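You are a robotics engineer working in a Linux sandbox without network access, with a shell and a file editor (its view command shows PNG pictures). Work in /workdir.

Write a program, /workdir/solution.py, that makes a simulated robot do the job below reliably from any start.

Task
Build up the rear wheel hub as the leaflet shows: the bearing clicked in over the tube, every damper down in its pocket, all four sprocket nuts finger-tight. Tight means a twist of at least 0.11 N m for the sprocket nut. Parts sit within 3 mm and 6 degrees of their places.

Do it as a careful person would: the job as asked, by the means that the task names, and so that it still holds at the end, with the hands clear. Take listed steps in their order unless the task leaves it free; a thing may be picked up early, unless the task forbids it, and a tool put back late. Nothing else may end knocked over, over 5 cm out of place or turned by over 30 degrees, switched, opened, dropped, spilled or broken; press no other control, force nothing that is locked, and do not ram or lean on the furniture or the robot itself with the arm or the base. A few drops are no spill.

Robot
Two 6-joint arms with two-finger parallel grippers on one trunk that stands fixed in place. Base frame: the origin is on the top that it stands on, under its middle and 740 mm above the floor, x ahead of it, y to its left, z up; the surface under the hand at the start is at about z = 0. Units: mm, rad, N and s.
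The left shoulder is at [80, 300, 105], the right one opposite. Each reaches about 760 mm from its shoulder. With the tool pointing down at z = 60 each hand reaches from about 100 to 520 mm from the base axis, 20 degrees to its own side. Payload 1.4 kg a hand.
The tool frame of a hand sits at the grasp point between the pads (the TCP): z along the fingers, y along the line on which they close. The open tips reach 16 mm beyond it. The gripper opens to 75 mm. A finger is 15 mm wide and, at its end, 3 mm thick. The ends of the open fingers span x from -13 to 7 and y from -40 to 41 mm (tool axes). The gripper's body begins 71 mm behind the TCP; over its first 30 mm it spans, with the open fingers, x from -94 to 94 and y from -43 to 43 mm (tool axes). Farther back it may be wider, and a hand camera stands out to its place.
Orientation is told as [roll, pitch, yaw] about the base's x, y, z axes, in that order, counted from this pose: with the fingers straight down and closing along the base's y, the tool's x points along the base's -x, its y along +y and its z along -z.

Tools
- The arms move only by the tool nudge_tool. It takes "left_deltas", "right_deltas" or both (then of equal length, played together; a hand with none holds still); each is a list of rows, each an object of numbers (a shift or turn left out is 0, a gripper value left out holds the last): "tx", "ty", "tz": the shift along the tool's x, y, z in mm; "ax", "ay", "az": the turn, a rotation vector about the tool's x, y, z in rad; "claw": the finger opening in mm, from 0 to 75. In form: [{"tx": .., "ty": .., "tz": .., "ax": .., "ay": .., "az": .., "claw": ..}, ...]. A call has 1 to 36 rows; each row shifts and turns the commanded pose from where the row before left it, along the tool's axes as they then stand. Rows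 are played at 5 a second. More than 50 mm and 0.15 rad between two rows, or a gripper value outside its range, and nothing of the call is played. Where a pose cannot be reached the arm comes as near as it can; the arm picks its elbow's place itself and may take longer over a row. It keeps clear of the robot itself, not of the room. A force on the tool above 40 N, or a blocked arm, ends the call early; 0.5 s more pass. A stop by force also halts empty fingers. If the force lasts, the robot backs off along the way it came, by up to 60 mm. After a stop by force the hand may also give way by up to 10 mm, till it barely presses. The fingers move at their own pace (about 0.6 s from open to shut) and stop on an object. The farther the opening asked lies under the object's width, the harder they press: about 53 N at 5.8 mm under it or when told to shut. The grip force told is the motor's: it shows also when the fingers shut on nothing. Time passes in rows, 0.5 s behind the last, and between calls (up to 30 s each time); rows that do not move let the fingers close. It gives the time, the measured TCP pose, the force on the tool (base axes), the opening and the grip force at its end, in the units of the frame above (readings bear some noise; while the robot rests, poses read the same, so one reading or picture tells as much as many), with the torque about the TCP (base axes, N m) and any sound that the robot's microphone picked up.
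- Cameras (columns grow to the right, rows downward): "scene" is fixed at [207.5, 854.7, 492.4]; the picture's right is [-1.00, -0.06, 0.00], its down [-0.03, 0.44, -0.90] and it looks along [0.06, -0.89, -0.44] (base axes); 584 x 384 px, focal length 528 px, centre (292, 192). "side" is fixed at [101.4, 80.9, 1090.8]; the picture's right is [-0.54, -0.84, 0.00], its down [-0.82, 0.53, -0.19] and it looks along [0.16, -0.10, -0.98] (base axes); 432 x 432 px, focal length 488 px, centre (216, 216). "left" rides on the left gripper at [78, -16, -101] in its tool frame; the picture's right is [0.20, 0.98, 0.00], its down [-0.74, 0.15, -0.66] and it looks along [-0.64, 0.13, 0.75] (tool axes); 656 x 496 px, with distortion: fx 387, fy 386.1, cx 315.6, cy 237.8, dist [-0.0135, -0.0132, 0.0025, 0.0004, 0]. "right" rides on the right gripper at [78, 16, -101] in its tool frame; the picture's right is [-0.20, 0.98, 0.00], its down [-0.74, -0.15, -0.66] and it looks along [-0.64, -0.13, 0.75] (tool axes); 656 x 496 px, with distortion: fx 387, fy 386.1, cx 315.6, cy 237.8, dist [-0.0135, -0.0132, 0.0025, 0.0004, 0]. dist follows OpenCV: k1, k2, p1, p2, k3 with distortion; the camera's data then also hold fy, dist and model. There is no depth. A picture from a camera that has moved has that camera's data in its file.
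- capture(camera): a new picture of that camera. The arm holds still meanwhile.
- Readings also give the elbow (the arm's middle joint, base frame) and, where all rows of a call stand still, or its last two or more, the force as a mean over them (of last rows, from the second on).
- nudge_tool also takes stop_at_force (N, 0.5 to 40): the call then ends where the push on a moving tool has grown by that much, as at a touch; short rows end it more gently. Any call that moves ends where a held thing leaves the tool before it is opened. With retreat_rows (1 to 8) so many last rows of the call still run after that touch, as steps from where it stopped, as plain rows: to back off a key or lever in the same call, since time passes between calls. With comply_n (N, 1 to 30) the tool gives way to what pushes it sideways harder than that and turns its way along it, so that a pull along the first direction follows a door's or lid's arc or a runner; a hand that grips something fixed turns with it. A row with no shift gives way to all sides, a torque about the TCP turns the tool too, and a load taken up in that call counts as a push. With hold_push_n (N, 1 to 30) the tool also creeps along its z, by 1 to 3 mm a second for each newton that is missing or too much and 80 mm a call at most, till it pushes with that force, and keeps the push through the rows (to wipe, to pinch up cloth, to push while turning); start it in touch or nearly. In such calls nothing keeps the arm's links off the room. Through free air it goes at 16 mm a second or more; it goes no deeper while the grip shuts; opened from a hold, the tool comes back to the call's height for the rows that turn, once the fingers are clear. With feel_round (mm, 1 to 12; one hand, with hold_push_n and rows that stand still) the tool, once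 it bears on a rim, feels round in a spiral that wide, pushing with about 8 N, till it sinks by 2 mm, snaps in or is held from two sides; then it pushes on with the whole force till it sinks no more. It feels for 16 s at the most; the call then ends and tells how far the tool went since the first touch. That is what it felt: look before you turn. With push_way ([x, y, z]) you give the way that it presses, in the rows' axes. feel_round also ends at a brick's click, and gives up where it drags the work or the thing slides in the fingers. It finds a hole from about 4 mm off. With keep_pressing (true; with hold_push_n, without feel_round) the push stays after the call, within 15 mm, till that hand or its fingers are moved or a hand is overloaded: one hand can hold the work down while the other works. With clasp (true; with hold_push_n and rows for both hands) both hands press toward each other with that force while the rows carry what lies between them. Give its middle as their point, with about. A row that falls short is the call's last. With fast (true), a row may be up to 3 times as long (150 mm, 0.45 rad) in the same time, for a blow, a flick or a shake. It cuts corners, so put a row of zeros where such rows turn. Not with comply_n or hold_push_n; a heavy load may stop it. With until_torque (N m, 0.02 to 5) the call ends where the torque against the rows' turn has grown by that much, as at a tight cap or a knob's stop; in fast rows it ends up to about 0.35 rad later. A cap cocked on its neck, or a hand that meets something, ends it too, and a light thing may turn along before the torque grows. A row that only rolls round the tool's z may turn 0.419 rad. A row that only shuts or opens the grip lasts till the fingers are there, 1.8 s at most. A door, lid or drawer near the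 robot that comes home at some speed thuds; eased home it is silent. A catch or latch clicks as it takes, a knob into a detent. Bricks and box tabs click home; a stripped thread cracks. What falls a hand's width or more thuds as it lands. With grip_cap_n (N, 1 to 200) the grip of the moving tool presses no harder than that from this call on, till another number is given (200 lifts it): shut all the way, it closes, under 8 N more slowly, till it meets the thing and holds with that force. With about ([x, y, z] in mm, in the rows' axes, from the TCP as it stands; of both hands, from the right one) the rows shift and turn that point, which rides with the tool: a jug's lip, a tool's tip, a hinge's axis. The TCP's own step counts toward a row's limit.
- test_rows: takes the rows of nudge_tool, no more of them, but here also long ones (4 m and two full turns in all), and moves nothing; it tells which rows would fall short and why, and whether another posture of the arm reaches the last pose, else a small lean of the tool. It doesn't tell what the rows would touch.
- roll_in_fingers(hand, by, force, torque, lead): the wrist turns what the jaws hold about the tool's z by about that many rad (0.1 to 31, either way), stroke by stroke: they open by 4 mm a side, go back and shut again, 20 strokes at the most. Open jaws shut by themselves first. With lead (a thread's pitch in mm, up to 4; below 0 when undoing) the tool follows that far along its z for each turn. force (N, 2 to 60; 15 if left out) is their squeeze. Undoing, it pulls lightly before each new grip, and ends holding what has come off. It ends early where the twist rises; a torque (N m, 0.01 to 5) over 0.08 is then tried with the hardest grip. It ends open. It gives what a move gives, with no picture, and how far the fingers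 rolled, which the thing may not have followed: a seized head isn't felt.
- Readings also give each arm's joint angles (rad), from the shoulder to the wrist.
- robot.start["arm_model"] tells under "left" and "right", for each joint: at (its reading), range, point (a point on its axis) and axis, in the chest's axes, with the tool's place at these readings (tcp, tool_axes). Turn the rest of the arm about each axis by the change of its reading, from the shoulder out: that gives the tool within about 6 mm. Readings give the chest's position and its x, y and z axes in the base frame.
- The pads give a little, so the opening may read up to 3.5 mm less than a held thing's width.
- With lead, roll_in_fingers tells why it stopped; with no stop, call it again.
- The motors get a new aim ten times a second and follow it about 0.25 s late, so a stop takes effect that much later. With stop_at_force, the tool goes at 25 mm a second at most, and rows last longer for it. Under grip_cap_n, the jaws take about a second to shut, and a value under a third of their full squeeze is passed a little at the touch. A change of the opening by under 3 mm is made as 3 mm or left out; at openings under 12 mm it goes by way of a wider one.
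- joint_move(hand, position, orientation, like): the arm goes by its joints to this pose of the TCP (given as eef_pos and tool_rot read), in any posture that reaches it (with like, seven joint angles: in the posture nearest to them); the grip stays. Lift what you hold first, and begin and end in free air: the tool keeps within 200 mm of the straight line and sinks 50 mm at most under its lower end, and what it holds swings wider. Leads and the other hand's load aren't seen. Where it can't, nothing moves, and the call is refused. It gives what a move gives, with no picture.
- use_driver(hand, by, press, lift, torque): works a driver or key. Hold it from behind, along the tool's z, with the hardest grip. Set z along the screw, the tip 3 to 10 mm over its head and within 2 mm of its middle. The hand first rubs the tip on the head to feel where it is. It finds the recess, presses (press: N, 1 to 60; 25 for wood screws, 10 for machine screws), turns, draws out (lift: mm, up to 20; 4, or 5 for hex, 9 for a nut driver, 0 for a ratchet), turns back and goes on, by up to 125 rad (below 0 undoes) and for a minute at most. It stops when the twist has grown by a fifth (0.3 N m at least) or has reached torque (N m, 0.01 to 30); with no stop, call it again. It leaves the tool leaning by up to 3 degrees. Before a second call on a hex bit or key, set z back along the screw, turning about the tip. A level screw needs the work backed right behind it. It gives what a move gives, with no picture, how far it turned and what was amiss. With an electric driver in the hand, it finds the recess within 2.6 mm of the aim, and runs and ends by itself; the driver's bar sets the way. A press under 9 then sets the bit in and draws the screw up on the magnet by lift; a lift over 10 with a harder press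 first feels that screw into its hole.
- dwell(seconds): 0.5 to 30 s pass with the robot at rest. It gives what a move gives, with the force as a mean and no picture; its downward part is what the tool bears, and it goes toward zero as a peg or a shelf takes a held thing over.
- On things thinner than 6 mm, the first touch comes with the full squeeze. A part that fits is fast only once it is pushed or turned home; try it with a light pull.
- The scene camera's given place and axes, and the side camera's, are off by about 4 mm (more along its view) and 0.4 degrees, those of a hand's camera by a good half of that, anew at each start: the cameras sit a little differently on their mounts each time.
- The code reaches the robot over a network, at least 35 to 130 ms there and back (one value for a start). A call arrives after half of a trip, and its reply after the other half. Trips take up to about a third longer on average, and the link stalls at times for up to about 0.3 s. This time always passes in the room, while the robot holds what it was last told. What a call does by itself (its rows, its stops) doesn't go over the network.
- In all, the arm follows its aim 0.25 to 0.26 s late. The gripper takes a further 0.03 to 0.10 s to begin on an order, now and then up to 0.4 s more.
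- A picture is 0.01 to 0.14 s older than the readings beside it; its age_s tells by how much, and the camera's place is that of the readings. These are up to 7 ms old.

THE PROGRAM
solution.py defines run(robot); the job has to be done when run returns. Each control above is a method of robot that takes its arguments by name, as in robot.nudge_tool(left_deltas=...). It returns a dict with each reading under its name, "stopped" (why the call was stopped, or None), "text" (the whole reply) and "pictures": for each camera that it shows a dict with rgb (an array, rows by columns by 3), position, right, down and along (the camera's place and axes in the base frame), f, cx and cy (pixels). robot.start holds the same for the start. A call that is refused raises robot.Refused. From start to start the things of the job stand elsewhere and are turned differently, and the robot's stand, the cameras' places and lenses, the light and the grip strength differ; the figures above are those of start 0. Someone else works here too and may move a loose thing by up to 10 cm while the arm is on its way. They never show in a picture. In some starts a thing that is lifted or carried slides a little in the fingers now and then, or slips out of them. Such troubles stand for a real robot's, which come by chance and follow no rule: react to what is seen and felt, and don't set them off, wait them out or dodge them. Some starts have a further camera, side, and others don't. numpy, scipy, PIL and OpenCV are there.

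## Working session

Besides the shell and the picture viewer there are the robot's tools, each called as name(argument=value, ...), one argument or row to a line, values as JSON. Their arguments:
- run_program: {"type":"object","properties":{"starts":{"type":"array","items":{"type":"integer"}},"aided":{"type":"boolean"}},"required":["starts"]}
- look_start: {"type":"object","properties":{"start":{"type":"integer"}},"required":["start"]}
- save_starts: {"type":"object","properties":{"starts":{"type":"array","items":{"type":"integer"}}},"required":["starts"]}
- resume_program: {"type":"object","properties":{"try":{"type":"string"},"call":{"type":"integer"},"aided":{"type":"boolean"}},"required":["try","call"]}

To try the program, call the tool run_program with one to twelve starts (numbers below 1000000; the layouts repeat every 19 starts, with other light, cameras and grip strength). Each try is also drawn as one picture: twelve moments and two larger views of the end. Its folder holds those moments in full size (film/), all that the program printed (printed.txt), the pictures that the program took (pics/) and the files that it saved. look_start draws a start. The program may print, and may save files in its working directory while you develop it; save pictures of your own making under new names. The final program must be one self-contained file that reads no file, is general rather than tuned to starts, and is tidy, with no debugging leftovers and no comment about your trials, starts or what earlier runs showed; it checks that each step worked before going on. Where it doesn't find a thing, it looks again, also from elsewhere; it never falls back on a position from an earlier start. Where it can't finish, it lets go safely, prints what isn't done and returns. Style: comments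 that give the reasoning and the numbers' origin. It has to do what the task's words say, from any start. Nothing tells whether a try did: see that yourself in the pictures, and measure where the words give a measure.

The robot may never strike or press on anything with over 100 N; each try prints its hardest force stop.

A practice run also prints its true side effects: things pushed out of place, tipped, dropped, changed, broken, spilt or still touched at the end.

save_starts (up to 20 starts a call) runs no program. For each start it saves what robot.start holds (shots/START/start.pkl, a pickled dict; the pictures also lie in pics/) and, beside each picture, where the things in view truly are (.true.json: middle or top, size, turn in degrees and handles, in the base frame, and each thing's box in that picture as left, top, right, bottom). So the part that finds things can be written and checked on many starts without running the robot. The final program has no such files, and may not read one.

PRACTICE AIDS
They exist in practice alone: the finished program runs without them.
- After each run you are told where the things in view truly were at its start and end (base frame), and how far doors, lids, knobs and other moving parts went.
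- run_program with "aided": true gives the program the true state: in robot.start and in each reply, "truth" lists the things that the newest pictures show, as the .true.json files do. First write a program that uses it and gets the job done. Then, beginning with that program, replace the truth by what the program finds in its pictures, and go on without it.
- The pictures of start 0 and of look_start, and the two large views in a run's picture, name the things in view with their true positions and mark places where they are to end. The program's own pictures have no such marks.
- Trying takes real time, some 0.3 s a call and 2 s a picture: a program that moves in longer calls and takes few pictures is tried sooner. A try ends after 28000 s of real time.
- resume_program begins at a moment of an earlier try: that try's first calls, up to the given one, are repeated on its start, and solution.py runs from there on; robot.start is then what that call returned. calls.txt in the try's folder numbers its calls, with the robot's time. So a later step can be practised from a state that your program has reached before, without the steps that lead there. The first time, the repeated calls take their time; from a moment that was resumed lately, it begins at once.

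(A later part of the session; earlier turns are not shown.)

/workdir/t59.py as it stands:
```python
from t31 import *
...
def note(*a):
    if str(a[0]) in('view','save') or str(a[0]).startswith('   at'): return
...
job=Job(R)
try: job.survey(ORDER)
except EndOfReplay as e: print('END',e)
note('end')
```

```bash
cd /workdir && cat src/65_plans.py
```

```text
# ---------------------------------------------------------------- how to hold a part, and where it goes

class Grip:
    """A way to hold a part, in the part's frame.

    The fingers close on point, along the y axis turned by yaw, and their tips reach overlap beyond it.
    The tool leans by lean about that closing line. slack is how much wider than width they come down.
    endwise: the fingers close along the z axis instead, on the ends of a part that lies on its side.
    """

    def __init__(self, point, yaw, overlap, lean, width, slack=12.0, cost=0.0, endwise=0):
        self.lean, self.width, self.opening = lean * DEG, width, min(width + slack, OPEN)
        facing = turn(Z, yaw * DEG) @ turn(X, endwise * 90 * DEG)
        self.closing = facing[:3, 1]
        self.cost = cost + (lean / 16) ** 2
        # The pad's middle moves toward -x as the fin widens.
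        self.pad = np.array([0.5 - 0.3 * overlap, 0, TIP - overlap])
        self.tool = shift(*point) @ facing @ TOOL_DOWN @ turn(Y, self.lean) @ shift(*-self.pad)

    def as_held(self, hold):
        """The grip as it has turned out."""
        grip = copy.copy(self)
        grip.tool = inverse(hold)
        return grip


def leans(most, step=8):
    return range(-most, most + 1, step)


def damper_grips(height, overlap, leans):
    """Across one block from its inner face to its rim, or along it from the slot to its end."""
    across = [Grip((37.9, 12.8 * side, height), 103 * side + half, overlap, lean, 31.7)
              for side in (1, -1) for half in (0, 180) for lean in leans]
    along = [Grip((41.5, 21.5 * side, height), half, overlap, lean, 31.0, 7.0, 1.5)
             for side in (1, -1) for half in (0, 180) for lean in leans]
    return across + along


# Grips that leave a part's lower end free to enter its seat.
FINE_GRIPS = {
    TUBE: [Grip((0, 0, 38), 0, 5, lean, 19.0) for lean in leans(24)],
    BEARING: [Grip((0, 0, 10), 0, 2.5, lean, 36.6) for lean in leans(16)],
    DAMPER: damper_grips(15, 4, leans(24)),
    CARRIER: [Grip((0, 0, 30), 0, 4, lean, 50.0) for lean in leans(16, 4)],
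    # Through two neighbouring lightening holes, whose nearest edges are 44.6 mm apart; less deep where it lies flat.
    SPROCKET: [Grip((24.05, 24.05, 3), 45 + half, overlap, lean, 48.0, 15.0, cost)
               for overlap, cost in ((2.5, 0), (1.3, 6)) for half in (0, 180) for lean in leans(8, 4)],
    # Leaning back brings the wrist over the nut, so that it can turn farther at a long reach.
    NUT: [Grip((0, 0, 8.5), 0, 4, lean, 12.8) for lean in range(-20, 1, 4)],
    COLLAR: [Grip((0, 0, 20), 0, 4, lean, 21.7) for lean in leans(24)],
}
# Grips from any side, to shift a part or to stand it up.
ANY_LEAN = range(-180, 180, 6)
ROUGH_GRIPS = {
    TUBE: [Grip((0, 0, 28), 0, 3.5, lean, 19.0) for lean in ANY_LEAN],
    BEARING: [Grip((0, 0, 6), 0, 2.5, lean, 36.6) for lean in ANY_LEAN],
    DAMPER: damper_grips(11, 4, ANY_LEAN),
    # The pads may meet a nut's flats (12.8) or its flange (17). Close by the board's edge it is taken by its very top.
    NUT: [Grip((0, 0, 3.5 if abs(lean) > 125 else height), yaw, 2, lean, 15.5, slack, cost) for yaw in (0, 15, 30, 45)
          for height, slack, cost in ((7.5, 10, 0), (11, 5, 10)) for lean in ANY_LEAN],
    COLLAR: [Grip((0, 0, 14), 0, 3.5, lean, 21.7) for lean in ANY_LEAN],
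}
# These only fetch a lying part out of a corner; they can't stand it up.
END_GRIPS = {kind: [Grip(kind.middle, 0, overlap, lean, kind.height, 7, 0, way) for way in (1, -1) for lean in leans(30, 6)]
             for kind, overlap in ((NUT, -0.5), (COLLAR, 1.0), (TUBE, 1.0), (BEARING, 0.0))}
# From how many degrees of tilt a part that is let go rights itself: about half the angle at which it would tip.
RIGHTS_ITSELF = {TUBE: 10, COLLAR: 20, BEARING: 40, DAMPER: 30, NUT: 40}
HOVER = 42.0  # how far back along the tool a part is looked at before it is taken
OVER_MOUTH = 8.0  # how far above its seat's mouth a part has to go straight


def all_round(count):
    return turn(Z, np.arange(count) * 2 * np.pi / count)


def symmetries(kind):
    turns = all_round(kind.folds or 24)
    return np.vstack([turns, turns @ shift(z=kind.height) @ ON_HEAD]) if kind in (TUBE, BEARING, COLLAR) else turns


def fingertips_on(point, opening, halves=(0,)):
    return [Grip(point, half, 0, lean, opening, 0) for half in halves for lean in leans(12, 4)]


class Seat:
    """Where a kind of part goes, in the frame of the base that takes it.

    mouths:  its poses as it is about to enter; any free one will do. depth: how far it then goes down.
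    stages:  how far the fingers are told to bring it, and how far it must then be seen to be in; step by step.
    twist:   by how many degrees it may be turned to find its way.
    presses: ways to set the fingertips on its top.
    """

    def __init__(self, mouths, depth, stages, twist=0, presses=()):
        self.mouths, self.depth, self.stages, self.twist, self.presses = mouths, depth, stages, twist * DEG, presses
        self.entry, self.enough = stages[-1]


SEATS = {
    TUBE: Seat(shift(z=SEAT_FLOOR) @ all_round(24), 44.3, [(9, 6), (20, 14)], 18, fingertips_on((0, 0, 44), 12)),
    BEARING: Seat(shift(z=BOSS_TOP) @ all_round(24), 9.7, [(8, 3)], 18, fingertips_on((0, 0, 12), 24)),
    DAMPER: Seat(shift(z=HUB_HEIGHT) @ all_round(4), 22, [(8.5, 6)], 2, fingertips_on((39, 0, 20), 26, (0, 180))),
    CARRIER: Seat(shift(z=POCKET_FLOOR + 20) @ all_round(4), 14, [(6, 2.6), (15, 11)], 3, fingertips_on((0, 0, CARRIER_BOSS), 38)),
    SPROCKET: Seat(shift(z=STUD_TOP) @ all_round(4), STUD_TOP - CARRIER_DISC, [(6, 2.6), (17, 13)], 1.5, fingertips_on((0, 0, 6), 60)),
    NUT: Seat(shift(*STUDS.T) @ shift(z=STUD_TOP), STUD_TOP - SPROCKET_TOP, [(8.5, 2.4)]),
    COLLAR: Seat(shift(z=CARRIER_BOSS + 0.2) @ all_round(24), 12.2, [(8, 5), (12.5, 8.5)], 18, fingertips_on((0, 0, 24), 13)),
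}
TURN_STEPS = np.arange(120) * 3 * DEG


def turning_room(arm, grip, pose, heights):
    """For each of TURN_STEPS, the joints' room with a nut that is turned clockwise by it from a pose."""
    tools = shift(z=np.array(heights)[:, None]) @ pose @ turn(Z, -TURN_STEPS) @ grip.tool
    return arm.spare(arm.joints_for(tools)).min(0)


class Plan:
    """An arm takes a part with a grip, and brings it to end: a mouth in the base's frame, or a pose on the table."""

    def __init__(self, cost, part, arm, grip, symmetry, end, seats):
        self.cost, self.part, self.arm, self.grip, self.symmetry, self.end, self.seats = cost, part, arm, grip, symmetry, end, seats
        self.seat, self.origin = SEATS[part.kind], part.pose @ symmetry

    def ending(self, cost, end, seats):
        plan = copy.copy(self)
        plan.cost, plan.end, plan.seats = cost, end, seats
        return plan


def cheapest(plans):
    return min((plan for plan in plans if np.isfinite(plan.cost)), key=lambda plan: plan.cost, default=None)


class Planner:
    def __init__(self, room, arms):
        self.room, self.arms = room, arms
        self.failures = Counter()  # by arm and grip, so that another is tried
        self.daring = 0.0  # mm by which the gaps are taken to be wider, where a part can't be reached otherwise

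    def ease(self, arm, stages, opening, part, daring=0.0):
        """A cost for passing through tool poses (stages, options): infinite if out of reach or too near a thing.

        daring: mm that are added to the gaps; each also adds 0.012 rad to the joints' room.
        """
        costs = np.full(stages.shape[1], np.inf)
        # Steeper than 70 degrees the gripper's body would meet the table anyway.
        able = np.flatnonzero(stages[0, :, 2, 2] < -0.34)
        if len(able):
            q = arm.joints_for(stages[:, able])
            room = arm.leeway(q).min(0) + 0.012 * daring
            able, q, room = able[room > 0.04], q[:, room > 0.04], room[room > 0.04]
        if len(able):
            gaps = self.room.clearance(arm, q, opening, [part]) + self.daring + daring
            cost = 0.1 / room + 2 / np.maximum(gaps[0], 0.1) + 8 / np.maximum(gaps[-1], 0.1) + 0.05 * q[0, :, 5] ** 2
            costs[able] = np.where(gaps.min(0) > 0.8, cost, np.inf)
        return costs

    def taking(self, arm, grip, poses, part, daring=0.0):
        tools = poses @ grip.tool
        costs = self.ease(arm, tools @ shift(z=[[0], [-12], [-HOVER]]), grip.opening, part, daring)
        # The camera should have a clear sight of the part from where the hand hovers.
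        able = np.isfinite(costs)
        if able.any():
            eyes, middles = place(tools[able] @ shift(z=-HOVER) @ inverse(arm.fingers)), apply(poses[able], part.kind.middle[None])[:, 0]
            sight = middles + np.linspace(0.1, 0.6, 6)[:, None, None] * (eyes - middles)
            costs[able] += np.clip(6 - self.room.gaps(sight, [part], -FAR).min(0), 0, 7)
        # Fingers that close on a slope shove the part before they hold it.
        return costs + 3 * tools[:, 2, 1] ** 2 + 2 * tools[:, 2, 0] ** 2 + 1.5 * self.failures[arm, grip]

    def adapted(self, plan):
        """The grip for a part as a near look shows it, or None. That moves it a little, which mustn't undo a tight plan."""
        for lean in (0, -3, 3, -6, 6, -10, 10):
            grip = plan.grip.as_held(about(plan.grip.pad, turn(Y, lean * DEG)) @ inverse(plan.grip.tool))
            if np.isfinite(self.taking(plan.arm, grip, plan.part.pose[None], plan.part, 1.2)[0]):
                return grip
        return None

    def seating(self, arm, grip, part, mouths=None):
        """The easiest free mouth for a part that is held so: (cost, its pose in the base's frame)."""
        seat, base, strokes = SEATS[part.kind], self.room.base.pose, 0.0
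        filled = [thing.middle[:2] for thing in self.room.assembly if thing.kind is part.kind and thing is not part]
        mouths = np.array([mouth for mouth in mouths or seat.mouths if all(
            np.linalg.norm(apply(base @ mouth, part.kind.middle)[:2] - other) > 20 for other in filled)])
        if part.kind is NUT:
            # A nut starts where the longest clockwise stroke does.
            able = np.array([turning_room(arm, grip, base @ mouth, (-seat.depth, OVER_MOUTH)) > 0.05 for mouth in mouths])
            steps = np.arange(len(TURN_STEPS))
            runs = np.cumprod(able[:, (steps[:, None] + steps) % len(steps)], axis=2).sum(2)
            mouths = mouths @ turn(Z, -TURN_STEPS[runs.argmax(1)] - 9 * DEG)
            spans = runs.max(1) * TURN_STEPS[1]
            strokes = np.where(spans > 90 * DEG, 16 / np.maximum(spans, 1) - 4, np.inf)
        deepest = seat.depth if part.kind is NUT else seat.enough
        tools = shift(z=[[-deepest], [OVER_MOUTH]]) @ base @ mouths @ grip.tool
        costs = self.ease(arm, tools, grip.width + 5, part) + grip.cost + strokes
        return costs.min(), mouths[costs.argmin()]

    def direct(self, part):
        """The best plan that brings a part to its seat in one go, or None."""
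        plans, turns = [], symmetries(part.kind)
        for arm in self.arms:
            for grip in FINE_GRIPS[part.kind]:
                cost, mouth = self.seating(arm, grip, part)
                if np.isfinite(cost):
                    costs = self.taking(arm, grip, part.pose @ turns, part) + cost
                    plans.append(Plan(costs.min(), part, arm, grip, turns[costs.argmin()], mouth, True))
        return cheapest(plans)

    def relayed(self, part):
        """The best plan that puts a part down elsewhere, more upright or within reach of the other arm, or None."""
        turns = symmetries(part.kind)
        for grips in (FINE_GRIPS[part.kind] + ROUGH_GRIPS.get(part.kind, []), END_GRIPS.get(part.kind, [])):
            takes = []
            for arm in self.arms:
                own = []
                for grip in grips:
                    costs = self.taking(arm, grip, part.pose @ turns, part)
                    own.append(Plan(costs.min() + 0.15 * grip.cost, part, arm, grip, turns[costs.argmin()], None, False))
                takes += [plan for plan in sorted(own, key=lambda plan: plan.cost)[:4] if np.isfinite(plan.cost)]
            plan = self.putting(part, takes)
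            if plan:
                return plan
        return None

    def free_spots(self, part):
        """Level places between the arms with room for a hand around the part, the roomiest first."""
        spots, board = np.array([[x, y, 0.0] for x in range(150, 461, 20) for y in range(-260, 341, 20)]), self.room.board
        radius = np.linalg.norm(part.kind.points[:, :2] - part.kind.middle[:2], axis=1).max()
        outside = beyond_board(board, spots)
        spots[:, 2] = np.where(outside < 0, BOARD_TOP, 0)
        free = np.minimum(self.room.gaps(spots + [0, 0, 8], [part, board], -100), np.abs(outside) + 18) - radius
        merit = np.minimum(free, 45) - 0.08 * np.max([np.linalg.norm(spots - arm_base(side), axis=1) for side in (1, -1)], 0)
        chosen = []
        for spot in spots[[k for k in np.argsort(-merit) if free[k] > (26 if part.kind in RESTS else 8)]]:
            if all(np.linalg.norm(spot - other) > 50 for other in chosen):
                chosen.append(spot)
        return chosen[:8]

    def putting(self, part, takes):
        """The best of these ways to take a part, with the place to put it down from which it gets on best."""
        kind, yaws, options = part.kind, all_round(24), []
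        seatings = [(self.seating(arm, grip, part)[0], arm, grip) for arm in self.arms for grip in FINE_GRIPS[kind]]
        seatings = [one for one in sorted(seatings, key=lambda one: one[0])[:8] if np.isfinite(one[0])]
        # A part that can't be brought upright at once is laid on its side, and stood up in a second go.
        tilts = [*range(0, RIGHTS_ITSELF.get(kind, 0) + 1, 10), *([90, 100] if kind in RESTS else [])]
        for spot in self.free_spots(part) if takes else []:
            upright = np.array([set_on(kind, yaw, *spot) for yaw in yaws])
            onward = np.min([self.taking(arm, grip, upright, part) + cost for cost, arm, grip in seatings] + [np.full(24, 30.0)], 0)
            if kind.folds != 1:
                onward[:] = np.sort(onward)[4]
            for take in takes:
                ways = [(tilt, turn(take.grip.closing, -np.sign(take.grip.lean) * tilt * DEG)) for tilt in tilts]
                # The last resort is to shift it as it lies.
                for tilt, attitude in (ways if take.grip.closing[2] ** 2 < 0.5 else []) + [(130, turn(rotvec(take.origin)))]:
                    ends = yaws @ set_on(kind, attitude, 0, 0, 0)
                    ends[:, :3, 3] += spot
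                    costs = self.ease(take.arm, shift(z=[[0.5], [25]]) @ ends @ take.grip.tool, take.grip.opening, part) + onward
                    if np.isfinite(costs.min()):
                        options.append((costs + take.cost + tilt / 5, ends, take))
                        break
        if not options:
            return None
        costs, ends, take = min(options, key=lambda option: option[0].min())
        extra = self.raising(part, ends) if tilt_of(ends[0]) > 60 * DEG else 0
        return take.ending(costs.min(), ends[(costs + extra).argmin()], False)

    def raising(self, part, poses):
        """For each of these poses on its side, the cost of taking a part so aslant that it can be stood up."""
        turned = (poses[:, None] @ symmetries(part.kind)).reshape(-1, 4, 4)
        grips = [grip for grip in ROUGH_GRIPS[part.kind] if 50 * DEG < abs(grip.lean) < 62 * DEG]
        costs = np.array([self.taking(arm, grip, turned, part) for arm in self.arms for grip in grips])
        return np.minimum(costs.min(0).reshape(len(poses), -1).min(1), 30)

    def regripping(self, plan):
        """The easiest way to get hold again of a nut that is on its stud, or None."""
        plans = []
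        for arm in self.arms:
            for grip in FINE_GRIPS[NUT]:
                cost, mouth = self.seating(arm, grip, plan.part, [plan.end])
                plans.append(Plan(cost + self.failures[arm, grip], plan.part, arm, grip, np.eye(4), mouth, True))
        return cheapest(plans)

    def pressing(self, plan):
        """The easiest way to set the fingertips on a part that is home. Its end is that pose of the part."""
        part, plans = plan.part, []
        homes = shift(z=-plan.seat.depth) @ plan.end @ all_round(part.kind.folds or 24)
        for arm in self.arms:
            for grip in plan.seat.presses:
                costs = self.ease(arm, shift(z=[[4], [22]]) @ self.room.base.pose @ homes @ grip.tool, grip.opening, part)
                # A leaning fingertip touches with a corner, off the part's middle.
                cost = costs.min() + 8 * grip.cost + (arm is not plan.arm) + self.failures[arm, grip]
                plans.append(Plan(cost, part, arm, grip, np.eye(4), homes[costs.argmin()], True))
        return cheapest(plans)
```

```bash
cd /workdir && cat src/20_vision.py
```

```text
# ---------------------------------------------------------------- solids and edges

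class Solid:
    """A convex solid, held as the planes of its corners' hull."""

    def __init__(self, corners):
        self.corners = np.asarray(corners, float)
        planes = np.unique(ConvexHull(self.corners).equations.round(4), axis=0)
        self.normals, self.offsets = planes[:, :3], planes[:, 3]
        self.middle = (self.corners.min(0) + self.corners.max(0)) / 2
        self.radius = np.linalg.norm(self.corners - self.middle, axis=1).max()

    def distance(self, points):
        """Signed, and too small rather than too large near the solid's edges."""
        return (points @ self.normals.T + self.offsets).max(-1)

    def crossed(self, eye, points, grown=0.0, beyond=False):
        """Whether the sight line to each point (or on beyond it) passes through the solid."""
        start = self.normals @ eye + self.offsets - grown
        rate = (points - eye) @ self.normals.T
        along = -start / np.where(np.abs(rate) < 1e-9, 1e-9, rate)
        enters = np.where(rate < 0, along, 0).max(-1)
        leaves = np.where(rate >= 0, along, np.inf).min(-1)
        return enters < (leaves if beyond else np.minimum(leaves, 1))


class Slab(Solid):
    """The board, which hides what lies on the table close behind it, but nothing that stands on it."""

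    def crossed(self, eye, points, grown=0.0, beyond=False):
        return super().crossed(eye, points) & (points[..., 2] < BOARD_TOP - 2.5) & (not beyond)


class Ring:
    """A round wall about the z axis. It serves as a Solid does, for eyes that look down on it."""

    def __init__(self, inner, outer, bottom, top):
        self.inner, self.outer, self.bottom, self.top = inner, outer, bottom, top
        self.corners = np.vstack([ring_points(outer, z, 24) for z in (bottom, top)])
        self.middle, self.radius = np.array([0, 0, (bottom + top) / 2]), np.hypot(outer, (top - bottom) / 2)

    def distance(self, points):
        radius, z = np.linalg.norm(points[..., :2], axis=-1), points[..., 2]
        return np.maximum(np.maximum(self.inner - radius, radius - self.outer), np.maximum(self.bottom - z, z - self.top))

    def crossed(self, eye, points, grown=0.0, beyond=False):
        flat, down = (points - eye)[..., :2], np.minimum(points[..., 2] - eye[2], -1e-6)
        first, last = np.maximum((self.top + grown - eye[2]) / down, 0), (self.bottom - eye[2]) / down
        last = last if beyond else np.minimum(last, 1)
        nearest = np.clip(-(flat @ eye[:2]) / ((flat ** 2).sum(-1) + 1e-9), first, last)
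        radii = np.linalg.norm(eye[:2] + np.stack([first, last, nearest])[..., None] * flat, axis=-1)
        return (first < last) & (radii.max(0) > self.inner - grown) & (radii.min(0) < self.outer + grown)


class Plate:
    """A round plate with round holes (x, y, radius), for telling what it hides."""

    def __init__(self, radius, thickness, holes):
        self.radius, self.thickness, self.holes = radius, thickness, np.array(holes)
        self.middle = np.array([0, 0, thickness / 2])

    def crossed(self, eye, points, grown=0.0, beyond=False):
        rays = points - eye
        along = np.stack([(z - eye[2]) / np.minimum(rays[..., 2], -1e-6) for z in (0, self.thickness)])
        at = eye[:2] + along[..., None] * rays[..., :2]
        through = (np.linalg.norm(at[..., None, :] - self.holes[:, :2], axis=-1) < self.holes[:, 2] - grown).all(0).any(-1)
        return (np.linalg.norm(at, axis=-1) < self.radius + grown).any(0) & ~through & (beyond | (along[0] < 1.01))


def covers(solids, eye, points, grown=0.0, beyond=False):
    hit = np.zeros(points.shape[:-1], bool)
    for solid in solids:
        hit |= solid.crossed(eye, points, grown, beyond)
    return hit


def ring_points(radius, z, count, phase=0.0):
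    angles = phase + np.arange(count) * 2 * np.pi / count
    return np.stack([radius * np.cos(angles), radius * np.sin(angles), np.full(count, float(z))], 1)


def drum(radius, bottom, top, sides=20, centre=(0, 0)):
    return Solid(np.vstack([ring_points(radius, bottom, sides), ring_points(radius, top, sides)]) + [*centre[:2], 0])


def block(low, high):
    return Solid([[x, y, z] for x in (low[0], high[0]) for y in (low[1], high[1]) for z in (low[2], high[2])])


# An edge is an array of samples: point (3), tangent (3), the way to its brighter side (3, or zeros), and the
# contrast from which on it speaks for the thing. Bare ground gives about 0.2, a clear edge 0.8.

PLAIN, DIM = 0.4, 0.27


def circle(radius, z, count, brighter=0, centre=(0, 0)):
    """brighter: +1 if the outside is brighter, -1 if the inside is."""
    out = ring_points(1.0, 0, count, np.pi / count)
    return np.hstack([radius * out + [*centre[:2], z], np.cross(Z, out), brighter * out, np.full((count, 1), PLAIN)])


def line(start, end, count, brighter=(0, 0, 0)):
    start, end = np.asarray(start, float), np.asarray(end, float)
    points = start + (end - start) * ((np.arange(count) + 0.5) / count)[:, None]
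    return np.hstack([points, np.tile([*unit(end - start), *brighter, PLAIN], (count, 1))])


def outline(corners, spacing, closed=True):
    ends = list(corners[1:]) + ([corners[0]] if closed else [])
    return np.vstack([line(a, b, max(1, round(np.linalg.norm(np.subtract(b, a)) / spacing)))
                      for a, b in zip(corners, ends)])


def dim(edges):
    """Edges that show in some lights only, so that their lack tells little."""
    return np.c_[edges[:, :9], np.full(len(edges), DIM)]


def carried(pose, edges):
    return np.hstack([apply(pose, edges[:, :3]), edges[:, 3:6] @ pose[:3, :3].T, edges[:, 6:9] @ pose[:3, :3].T, edges[:, 9:]])


def fourfold(edges, phase=0.0):
    return np.vstack([carried(turn(Z, phase + k * np.pi / 2), edges) for k in range(4)])


class Shape:
    """What a thing looks like, in its own frame: its edges, and the solids that hide some of them.

    flank: radius, bottom and top of a round side, whose outline depends on the eye.
    dark:  the thing is black, so that only its outline shows, and that as a step up in brightness.
    inner: edges of a dark thing that show none the less.
    """

    def __init__(self, edges, solids=(), flank=None, dark=False, inner=()):
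        self.edges, self.solids, self.flank, self.dark = np.vstack(edges), list(solids), flank, dark
        self.inner = np.vstack(inner) if len(inner) else np.zeros((0, 10))
        self.round = np.abs((self.edges[:, :2] * self.edges[:, 3:5]).sum(1)).max() < 1e-6

    def seen_from(self, eye):
        edges = self.edges
        if self.flank and np.hypot(*eye[:2]) > 1.5 * self.flank[0]:
            radius, bottom, top = self.flank
            bearing, half = np.arctan2(eye[1], eye[0]), np.arccos(radius / np.hypot(*eye[:2]))
            feet = [radius * np.array([np.cos(a), np.sin(a)]) for a in (bearing - half, bearing + half)]
            count = int((top - bottom) / 2 * np.hypot(*eye[:2]) / np.linalg.norm(eye)) + 1
            edges = np.vstack([edges] + [line([*foot, bottom], [*foot, top], count) for foot in feet])
        if self.dark:
            across = unit(np.cross(edges[:, 3:6], edges[:, :3] - eye))
            left, right = (covers(self.solids, eye, edges[:, :3] + way * across, beyond=True) for way in (0.35, -0.35))
            edges = np.hstack([edges[:, :6], across * np.where(left, -1, 1)[:, None], edges[:, 9:]])[left != right]
            return np.vstack([edges, self.inner[~covers(self.solids, eye, self.inner[:, :3], -0.15)]])
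        return edges[~covers(self.solids, eye, edges[:, :3], -0.15)]


# ---------------------------------------------------------------- pictures

def camera_pose(picture):
    pose = shift(*picture["position"])
    pose[:3, :3] = Rotation.from_matrix(np.array([picture[k] for k in ("right", "down", "along")]).T).as_matrix()
    return pose


def colour_cast(picture):
    """The colour of the gripper's body at the picture's foot, which is grey, with a mean of 1."""
    colour = np.median(picture["rgb"][-66:-6, 230:-230], axis=(0, 1)) + 2.0
    return colour / colour.mean()


class View:
    """A picture, the pose of its camera, and what is known to stand in the way."""

    def __init__(self, picture, pose, cast=1.0):
        self.rgb, self.pose = picture["rgb"], pose
        self.screens, self.balls, self.seams = [], np.zeros((0, 4)), np.zeros((0, 2, 3))
        self.focal = np.array([picture["f"], picture.get("fy", picture["f"])])
        self.centre = np.array([picture["cx"], picture["cy"]])
        self.distortion = np.array(picture.get("dist", np.zeros(5)), float)
        # The square root evens out the contrast of edges in light and in shade.
        self.develop(np.sqrt(self.rgb / np.float32(255 * cast) + 0.01))

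    def develop(self, tone):
        self.tone = cv2.GaussianBlur(tone, (0, 0), 0.8)
        self.slopes = [cv2.Sobel(self.tone, -1, *order) / 8 for order in ((1, 0), (0, 1))]
        self.faint = max(0.006, 2.5 * float(np.median(np.linalg.norm(self.slopes[0][::4, ::4], axis=2))))

    def scale(self, point):
        """Pixels per mm."""
        return self.focal[0] / np.linalg.norm(point - place(self.pose))

    def coarse(self, thing):
        """The view at half its size if a thing looks large in it, so that a rough guess finds its edges."""
        if self.scale(thing.middle) * thing.kind.radius < 55:
            return self
        half = copy.copy(self)
        half.focal, half.centre = self.focal / 2, (self.centre - 0.5) / 2
        half.develop(cv2.resize(self.tone, None, fx=0.5, fy=0.5, interpolation=cv2.INTER_AREA))
        return half

    def pixels(self, points):
        local = apply(inverse(self.pose), points)
        x, y = np.moveaxis(np.clip(local[..., :2] / np.maximum(local[..., 2:], 1), -1.6, 1.6), -1, 0)
        k1, k2, p1, p2, k3 = self.distortion
        r2 = x * x + y * y
        radial = 1 + r2 * (k1 + r2 * (k2 + r2 * k3))
        bent = [x * radial + 2 * p1 * x * y + p2 * (r2 + 2 * x * x), y * radial + p1 * (r2 + 2 * y * y) + 2 * p2 * x * y]
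        return np.stack(bent, -1) * self.focal + self.centre

    def rays(self, pixels):
        matrix = np.array([[self.focal[0], 0, self.centre[0]], [0, self.focal[1], self.centre[1]], [0, 0, 1]])
        flat = cv2.undistortPoints(np.asarray(pixels, float).reshape(-1, 1, 2), matrix, self.distortion)[:, 0]
        return np.c_[flat, np.ones(len(flat))] @ self.pose[:3, :3].T

    def on_level(self, pixels, z):
        rays = self.rays(pixels)
        return place(self.pose) + rays * ((z - self.pose[2, 3]) / np.minimum(rays[:, 2], -1e-3))[:, None]

    def framed(self, pixels):
        # The gripper's body fills the picture's lowest fifth.
        height, width = self.tone.shape[:2]
        return (pixels > 3).all(-1) & (pixels[..., 0] < width - 4) & (pixels[..., 1] < 0.77 * height)

    def hide_behind(self, screens):
        """screens: what stands in the way, as (solids, pose) pairs."""
        eye = place(self.pose)
        self.screens = [(solid, inverse(pose)) for solids, pose in screens for solid in solids]
        self.balls = np.reshape([[*apply(pose, solid.middle) - eye, solid.radius] for solids, pose in screens for solid in solids], (-1, 4))

    def shows(self, points, grown=0.8):
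        eye = place(self.pose)
        clear = self.framed(self.pixels(points)) & ((points - eye) @ self.pose[:3, 2] > 30)
        if clear.any():
            # Only a solid whose ball reaches into the cone of these sight lines can hide any.
            rays, distances = unit(points[clear] - eye), np.linalg.norm(self.balls[:, :3], axis=1)
            axis, sizes = unit(rays.mean(0)), (self.balls[:, 3] + 2 * grown + 1) / distances
            aside = np.arccos(np.clip(self.balls[:, :3] @ axis / distances, -1, 1)) - np.arccos(min((rays @ axis).min(), 1))
            for k in np.flatnonzero((sizes > 1) | (aside < np.arcsin(np.minimum(sizes, 1)))):
                solid, back = self.screens[k]
                clear[clear] = ~solid.crossed(apply(back, eye), apply(back, points[clear]), grown)
        return clear

    def on_seams(self, edges):
        """Which edge samples run along a known straight edge in the picture, within 2.5 mm and 12 degrees."""
        rays, (starts, ends) = edges[:, :3] - place(self.pose), np.moveaxis(self.seams - place(self.pose), 1, 0)
        planes = unit(np.cross(starts, ends))
        between = (rays @ np.cross(planes, starts).T > 0) & (rays @ np.cross(ends, planes).T > 0)
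        along = np.abs(unit(np.cross(rays, edges[:, 3:6])) @ planes.T) > np.cos(12 * DEG)
        return (between & along & (np.abs(rays @ planes.T) < 2.5)).any(1)

    def sample(self, image, pixels):
        rows = pixels.reshape(-1, pixels.shape[-2], 2).astype(np.float32)
        return cv2.remap(image, rows, None, cv2.INTER_LINEAR).reshape(*pixels.shape[:-1], -1)

    def edges_of(self, shape, pose):
        """The shape's edge samples that this view should show, in the shape's frame."""
        edges = shape.seen_from(apply(inverse(pose), place(self.pose)))
        if not shape.dark and abs(pose[2, 2]) < 0.5:
            edges[:, 6:9] = 0  # a shiny bore is dark only while it stands upright
        return edges[self.shows(apply(pose, edges[:, :3]))]

    def trace(self, edges):
        """Pixels, normals and polarity (1: brighter along the normal, 0: not known) of edge samples."""
        pixels = self.pixels(edges[:, :3])
        normals = unit(self.pixels(edges[:, :3] + 0.1 * edges[:, 3:6]) - pixels)[:, ::-1] * [-1, 1]
        side = ((self.pixels(edges[:, :3] + 0.1 * edges[:, 6:9]) - pixels) * normals).sum(1)
        return pixels, normals * np.where(side < 0, -1, 1)[:, None], np.abs(side) > 1e-6

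    def contrast(self, pixels, normals, polar):
        """The slope of the picture across each edge sample at several pixels: (samples, pixels)."""
        slope = sum(self.sample(self.slopes[k], pixels) * normals[:, None, k:k + 1] for k in (0, 1))
        return np.linalg.norm(slope, axis=2) * (~polar[:, None] | (slope.sum(2) > 0))

    def match(self, edges, reach):
        """Seeks each sample's edge along its normal: (found pixels, normals, whether found)."""
        pixels, normals, polar = self.trace(edges)
        steps = np.arange(-reach - 1, reach + 1.01, 0.5)
        slope = self.contrast(pixels[:, None] + normals[:, None] * steps[:, None], normals, polar)
        peaks = (slope[:, 1:-1] >= slope[:, :-2]) & (slope[:, 1:-1] > slope[:, 2:])
        merit = np.sqrt(slope[:, 1:-1]) * peaks * np.exp(-(steps[1:-1] / reach) ** 2)
        best, rows = merit.argmax(1) + 1, np.arange(len(edges))
        before, top, after = (slope[rows, best + k] for k in (-1, 0, 1))
        offset = steps[best] + 0.25 * (before - after) / np.minimum(before - 2 * top + after, -1e-9)
        return pixels + normals * offset[:, None], normals, (merit.max(1) > 0) & (top > self.faint)

    @lru_cache(maxsize=4)
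    def edge_maps(self):
        """The contrast at each pixel, from 0 to 255: for 16 ways to the brighter side, then for 8 with either side brighter."""
        maps = np.zeros((24,) + self.tone.shape[:2], np.uint8)
        for k, (x, y, _) in enumerate(ring_points(1, 0, 16)[:8]):
            slope = cv2.addWeighted(self.slopes[0], x, self.slopes[1], y, 0)
            size, rising = np.sqrt(cv2.transform(slope * slope, np.ones((1, 3)))), cv2.transform(slope, np.ones((1, 3))) > 0
            maps[16 + k] = 255 * size / (size + 3 * self.faint)
            maps[k], maps[8 + k] = maps[16 + k] * rising, maps[16 + k] * ~rising
        return maps

    def slide(self, edges, reach, stride=1.0):
        """Slides the edges' picture over the view: (best mean contrast from 0 to 1, its shift in pixels)."""
        pixels, normals, polar = self.trace(edges)
        ways = np.rint(np.arctan2(normals[:, 1], normals[:, 0]) * 8 / np.pi).astype(int)
        steps, (height, width) = np.arange(-reach, reach + 0.01, stride), self.tone.shape[:2]
        columns, rows = (np.clip(np.rint(pixels[:, k, None] + steps), 0, end - 1).astype(np.int32) for k, end in enumerate((width, height)))
        rows += np.where(polar, ways % 16, 16 + ways % 8)[:, None].astype(np.int32) * height
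        merit = self.edge_maps().take(rows[:, :, None] * width + columns[:, None]).mean(0) / 255
        row, column = np.unravel_index(merit.argmax(), merit.shape)
        return merit.max(), steps[[column, row]]


class Fit:
    """A shape's pose refined until its edges lie on those of one or more views.

    spread: how far the pose may lie from expected, as a 6 x 6 covariance or as six deviations
    (turns about, then shifts along the world's axes). reaches: the search width of each round, in pixels.
    ties: gives further misfits of a pose, each in its own deviations.
    Afterwards share is the part of the expected edge samples that were found within a pixel.
    """

    def __init__(self, shape, pose, views, spread, reaches=(5, 3, 2, 2), expected=None, ties=None):
        spread = np.asarray(spread, float)
        prior = np.linalg.inv(spread) if spread.ndim == 2 else np.diag(spread ** -2.0)
        expected = pose if expected is None else expected
        self.shape, self.pose, self.share, self.count, self.information = shape, pose, 0.0, 0, np.zeros((6, 6))
        for reach in reaches:
            matches, wanted = [], 0
            for view in views:
                edges = view.edges_of(shape, self.pose)
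                wanted += len(edges)
                if len(edges):
                    pixels, normals, found = view.match(carried(self.pose, edges), reach)
                    matches.append((view, edges[found, :3], pixels[found], normals[found]))
            if sum(len(match[1]) for match in matches) < 6:
                self.share, self.count = 0.0, 0
                return
            for _ in range(3):
                errors, rates = map(np.concatenate, zip(*(self.linearised(*match) for match in matches)))
                # Cauchy weights. Neighbouring samples err alike, so each counts as good to 1 px only.
                weights = 1 / (1 + (errors / max(0.5, reach / 4)) ** 2)
                self.information = rates.T @ (rates * weights[:, None])
                pull = rates.T @ (weights * errors) + prior @ difference(self.pose, expected)
                stiffness = self.information + prior
                if ties:
                    misfits = ties(self.pose)
                    rates = np.array([ties(moved(self.pose, step)) - misfits for step in 1e-3 * np.eye(6)]) / 1e-3
                    pull, stiffness = pull + rates @ misfits, stiffness + rates @ rates.T
                self.pose = moved(self.pose, -np.linalg.solve(stiffness, pull))
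            if shape.round:
                self.pose = self.pose @ turn(Z, -yaw_of(inverse(expected) @ self.pose))
            self.count = float(np.exp(-errors ** 2).sum())
            self.share = self.count / wanted

    def linearised(self, view, points, pixels, normals):
        points = apply(self.pose, points)
        local = apply(inverse(view.pose), points)
        gain = normals * view.focal / local[:, 2:]
        rate = np.c_[gain, -(gain * local[:, :2]).sum(1) / local[:, 2]] @ view.pose[:3, :3].T
        return ((view.pixels(points) - pixels) * normals).sum(1), np.c_[np.cross(points - place(self.pose), rate), rate]


def slid(shape, pose, view, reach, stride=1.0, level=True):
    """The pose shifted to where the shape's edges suit the view best: (merit, pose).

    It is shifted along its own level, or else square to the line of sight.
    """
    edges = carried(pose, view.edges_of(shape, pose))
    if len(edges) < 8:
        return 0.0, pose
    merit, by = view.slide(edges, reach, stride)
    middle, eye = edges[:, :3].mean(0), place(view.pose)
    pixel = view.pixels(middle) + by
    there = view.on_level(pixel, middle[2])[0] if level else eye + unit(view.rays(pixel)[0]) * np.linalg.norm(middle - eye)
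    return merit, shift(*(there - middle)) @ pose
```

```bash
cd /workdir && cat src/50_landmarks.py; cat t59.py
```

```text
# ---------------------------------------------------------------- the big things, and calibration by them

CELL = 2.0
MAP_X, MAP_Y = np.arange(0, 700, CELL), np.arange(-640, 640, CELL)
FEET = {HUB: MAT_TOP, CARRIER: BOARD_TOP, SPROCKET: 26.0}  # the sprocket waits on pegs


def map_points(z):
    x, y = np.meshgrid(MAP_X, MAP_Y, indexing="ij")
    return np.stack([x, y, np.full_like(x, z)], -1)


def from_above(view, z):
    """The picture laid out on a level: (colours, which cells it shows)."""
    points = map_points(z)
    shown = view.shows(points[::4, ::4], 3.0).astype(np.uint8)
    shown = cv2.erode(cv2.resize(shown, points.shape[1::-1], interpolation=cv2.INTER_NEAREST), np.ones((5, 5)))
    return view.sample(view.tone, view.pixels(points)), shown > 0


def peaks_of(image, apart, above):
    """The local maxima's (row, column), the highest first."""
    found = np.argwhere((image >= cv2.dilate(image, np.ones((apart, apart)))) & (image > above))
    return found[np.argsort(-image[tuple(found.T)])]


def levelled(pose, z):
    return shift(pose[0, 3], pose[1, 3], z) @ turn(Z, yaw_of(pose))


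def find_fingers(arm, pictures):
    """Where the open fingers truly stand, in the camera's frame. It may sit 10 mm off along its view."""
    shape, views, fits = finger_shape(), [View(picture, arm.mount) for picture in pictures], []
    for view in views:
        for depth in (0, -6, 6, -12, 12):
            start = slid(shape, shift(*depth * arm.mount[:3, 2]), view, 24, 1.5, level=False)[1]
            fits.append(Fit(shape, start, views, [0.004] * 3 + [4] * 3, (5, 3, 2, 2), np.eye(4)))
        best = max(fits, key=lambda fit: fit.share)
        # A true fit finds some 80 % of the outline, one that has the wrong edge of a finger about half.
        if best.share > 0.72:
            break
    note("fingers", best.share)
    return inverse(arm.mount) @ best.pose


def round_centres(view, z):
    """Pixels that many edges point at from 59 or 23 mm away, as the rims and bosses of the big things do."""
    colours, shown = from_above(view, z)
    slopes = np.stack([cv2.Sobel(colours.sum(2), -1, *order) / 24 for order in ((0, 1), (1, 0))], -1)
    strength = np.linalg.norm(slopes, axis=2) * shown
    cells = np.argwhere(strength > 0.015)
    ways, weights = unit(slopes[tuple(cells.T)]), np.minimum(strength[tuple(cells.T)], 0.04)
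    votes = np.zeros(shown.shape, np.float32)
    for radius, worth in ((59, 1.0), (-59, 1.0), (23, 2.0), (-23, 2.0)):
        at = np.clip(np.rint(cells + ways * radius / CELL).astype(int), 0, np.array(shown.shape) - 1)
        np.add.at(votes, tuple(at.T), worth * weights)
    votes = cv2.GaussianBlur(votes, (0, 0), 1.5) - cv2.GaussianBlur(votes, (0, 0), 6)
    points = [map_points(z)[tuple(cell)] for cell in peaks_of(votes, 25, 0.06)]
    return [view.pixels(point) for point in points if 120 < point[0] < 520][:3]


def fit_big(kind, view, pixel, levels, lift):
    """The best fit of a big thing whose top's middle shows at this pixel, and whose foot is within lift of a level."""
    guesses = []
    for level in levels:
        middle = view.on_level(pixel, level + 0.9 * kind.height)[0]
        stand = slid(kind.shape, shift(middle[0], middle[1], level), view, 14, 2)[1]
        guesses.append(max((slid(kind.shape, stand @ turn(Z, yaw), view, 4, 2) for yaw in np.arange(0, 90, 7.5) * DEG),
                           key=lambda guess: guess[0]))
    fits = [Fit(kind.shape, pose, [view], [0.06, 0.06, 0.1, 20, 20, lift], (6, 5, 4, 3, 2, 2)) for _, pose in guesses]
    return max(fits, key=lambda fit: fit.count)


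def convincing(fit):
    return fit.share > 0.55 and fit.count > 0.32 * len(fit.shape.edges)


def landmarks_in(view):
    """The big things in a view whose camera may still be some 20 mm from where it is thought to be."""
    for pixel in round_centres(view, 55):
        for kind, foot in FEET.items():
            fit = fit_big(kind, view, pixel, (foot - 16, foot, foot + 16), 20)
            if convincing(fit):
                yield kind, fit
                break


def big_thing_in(view, kind, levels):
    """A big thing that was moved or has fallen, and rests on one of these levels; or None."""
    fits = [fit_big(kind, view, pixel, [level], 5) for level in levels for pixel in round_centres(view, level + 0.8 * kind.height)]
    best = max(filter(convincing, fits), key=lambda fit: fit.count, default=None)
    return best and Thing(kind, best.pose, tilt_of(best.pose) < 2.5 * DEG)


def best_rectangle(votes, depth, width):
    """Where a rectangle that lies about square to the base covers the most votes: (their mean, its pose)."""
    tried = []
    for yaw in np.arange(-12, 12.1, 0.5):
        turning = cv2.getRotationMatrix2D((len(MAP_Y) / 2, len(MAP_X) / 2), -yaw, 1)
        turned = cv2.warpAffine(votes.astype(np.float32), turning, votes.shape[::-1])
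        _, best, _, cell = cv2.minMaxLoc(cv2.blur(turned, (int(width / CELL), int(depth / CELL)), borderType=cv2.BORDER_CONSTANT))
        column, row = cv2.invertAffineTransform(turning) @ [*cell, 1]
        tried.append((best, MAP_X[0] + row * CELL, MAP_Y[0] + column * CELL, yaw))
    best, x, y, yaw = max(tried)
    return best, shift(x, y) @ turn(Z, yaw * DEG)


def find_board(views):
    """The board has 1.03 times as much red as green, the table 0.9 times."""
    maps = [from_above(view, BOARD_TOP) for view in views]
    wood = sum(shown * np.clip(40 * (colours[..., 0] - 0.96 * colours[..., 1]), -1, 1) for colours, shown in maps)
    share, pose = best_rectangle(np.clip(wood, -1, 1), *2 * BOARD_HALF)
    return Thing(BOARD, pose) if share > 0.25 else None


def beyond_board(board, points):
    """How far points lie outside the board's edges; below zero they are over it."""
    return (np.abs(apply(inverse(board.pose), points)[..., :2]) - BOARD_HALF).max(-1)


def find_leaflet(views, board):
    """Paper holds more blue than wood and table do. The leaflet's foot is where a strip of it begins.

    If it doesn't show, all that lies 30 mm and more behind the board is kept clear of in its stead.
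    """
    local, paper = apply(inverse(board.pose), map_points(0)), np.zeros((len(MAP_X), len(MAP_Y)))
    for view in views:
        colours, shown = from_above(view, 0)
        wood = colours[shown & (beyond_board(board, map_points(0)) < -10), 2]
        if len(wood) > 300:
            paper += shown * np.clip(8 * (colours[..., 2] / np.median(wood) - 1.1), -1, 1)
    paper = np.clip(paper, -1, 1)
    share, pose = best_rectangle((paper - np.roll(paper, 7, 0)) / 2 * (local[..., 0] > BOARD_HALF[0]), 7 * CELL, 2 * LEAFLET_HALF)
    poses = [pose @ shift(-7 * CELL)] if share > 0.3 else board.pose @ shift(BOARD_HALF[0] + 30, [-LEAFLET_HALF, LEAFLET_HALF])
    return [Thing(LEAFLET, pose) for pose in poses]


def sight(calibration, views, landmarks, reach, blur=1.0):
    """Adds the sightings of landmarks that are known to within reach pixels."""
    for view in views:
        for landmark in landmarks:
            view.behind([other for other in landmarks if other is not landmark and other.kind is not BOARD])
            shape, pose = landmark.kind.shape, landmark.pose
            if reach > 4 and landmark.kind is not BOARD:
                pose = slid(shape, pose, view, reach, 1.5)[1]
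            rounds = (reach, 0.6 * reach, 3, 2, 2) if landmark.kind is BOARD else (4, 3, 2, 2)
            fit = Fit(shape, pose, [view], [0.02] * 3 + [10] * 3, rounds)
            if fit.share > 0.5 and fit.count > (12 if landmark.kind is BOARD else 30):
                calibration.add(view, landmark, fit, blur)


def calibrate(calibration, views):
    """Finds the board and the big things, and the arms' errors along with them. Returns them by kind."""
    sightings = [(kind, fit, view) for view in views for kind, fit in landmarks_in(view.behind([]))]
    landmarks = {}
    for kind, fit, view in sorted(sightings, key=lambda sighting: -sighting[1].count):
        landmark = landmarks.setdefault(kind, Thing(kind, levelled(fit.pose, FEET[kind])))
        fit.pose = aligned(kind, fit.pose, landmark.pose)
        calibration.add(view, landmark, fit, 3.0)
    note("first sightings", [(kind.name, view.arm.name[0], round(fit.share, 2)) for kind, fit, view in sightings])
    if not landmarks:
        return landmarks
    calibration.solve()
    board = find_board([view.behind([]) for view in views])
    if board:
        landmarks[BOARD] = board
    for reach, blur in ((20, 3.0), (8, 1.5), (3, 1.0)):
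        calibration.sightings.clear()
        sight(calibration, views, list(landmarks.values()), reach, blur)
        calibration.solve()
    return landmarks


def aligned(kind, pose, known):
    """The pose, turned by the kind's symmetry to lie nearest to a known one."""
    offset = yaw_of(inverse(known) @ pose)
    return pose @ turn(Z, wrap(offset, 2 * np.pi / kind.folds) - offset)
from t31 import *
import resource,time
name=sys.argv[1]; R=Lenient(name); R.calls=R.calls[:40]
import gc; gc.collect()
t0=time.process_time()
def note(*a):
    if str(a[0]) in('view','save') or str(a[0]).startswith('   at'): return
    print(R.n,'rss',rss(),'peak',resource.getrusage(0).ru_maxrss//1024,'t',int(time.process_time()-t0),str(a)[:100],flush=True)
lib.note=note; note('begin')
job=Job(R)
try: job.survey(ORDER)
except EndOfReplay as e: print('END',e)
note('end')
```

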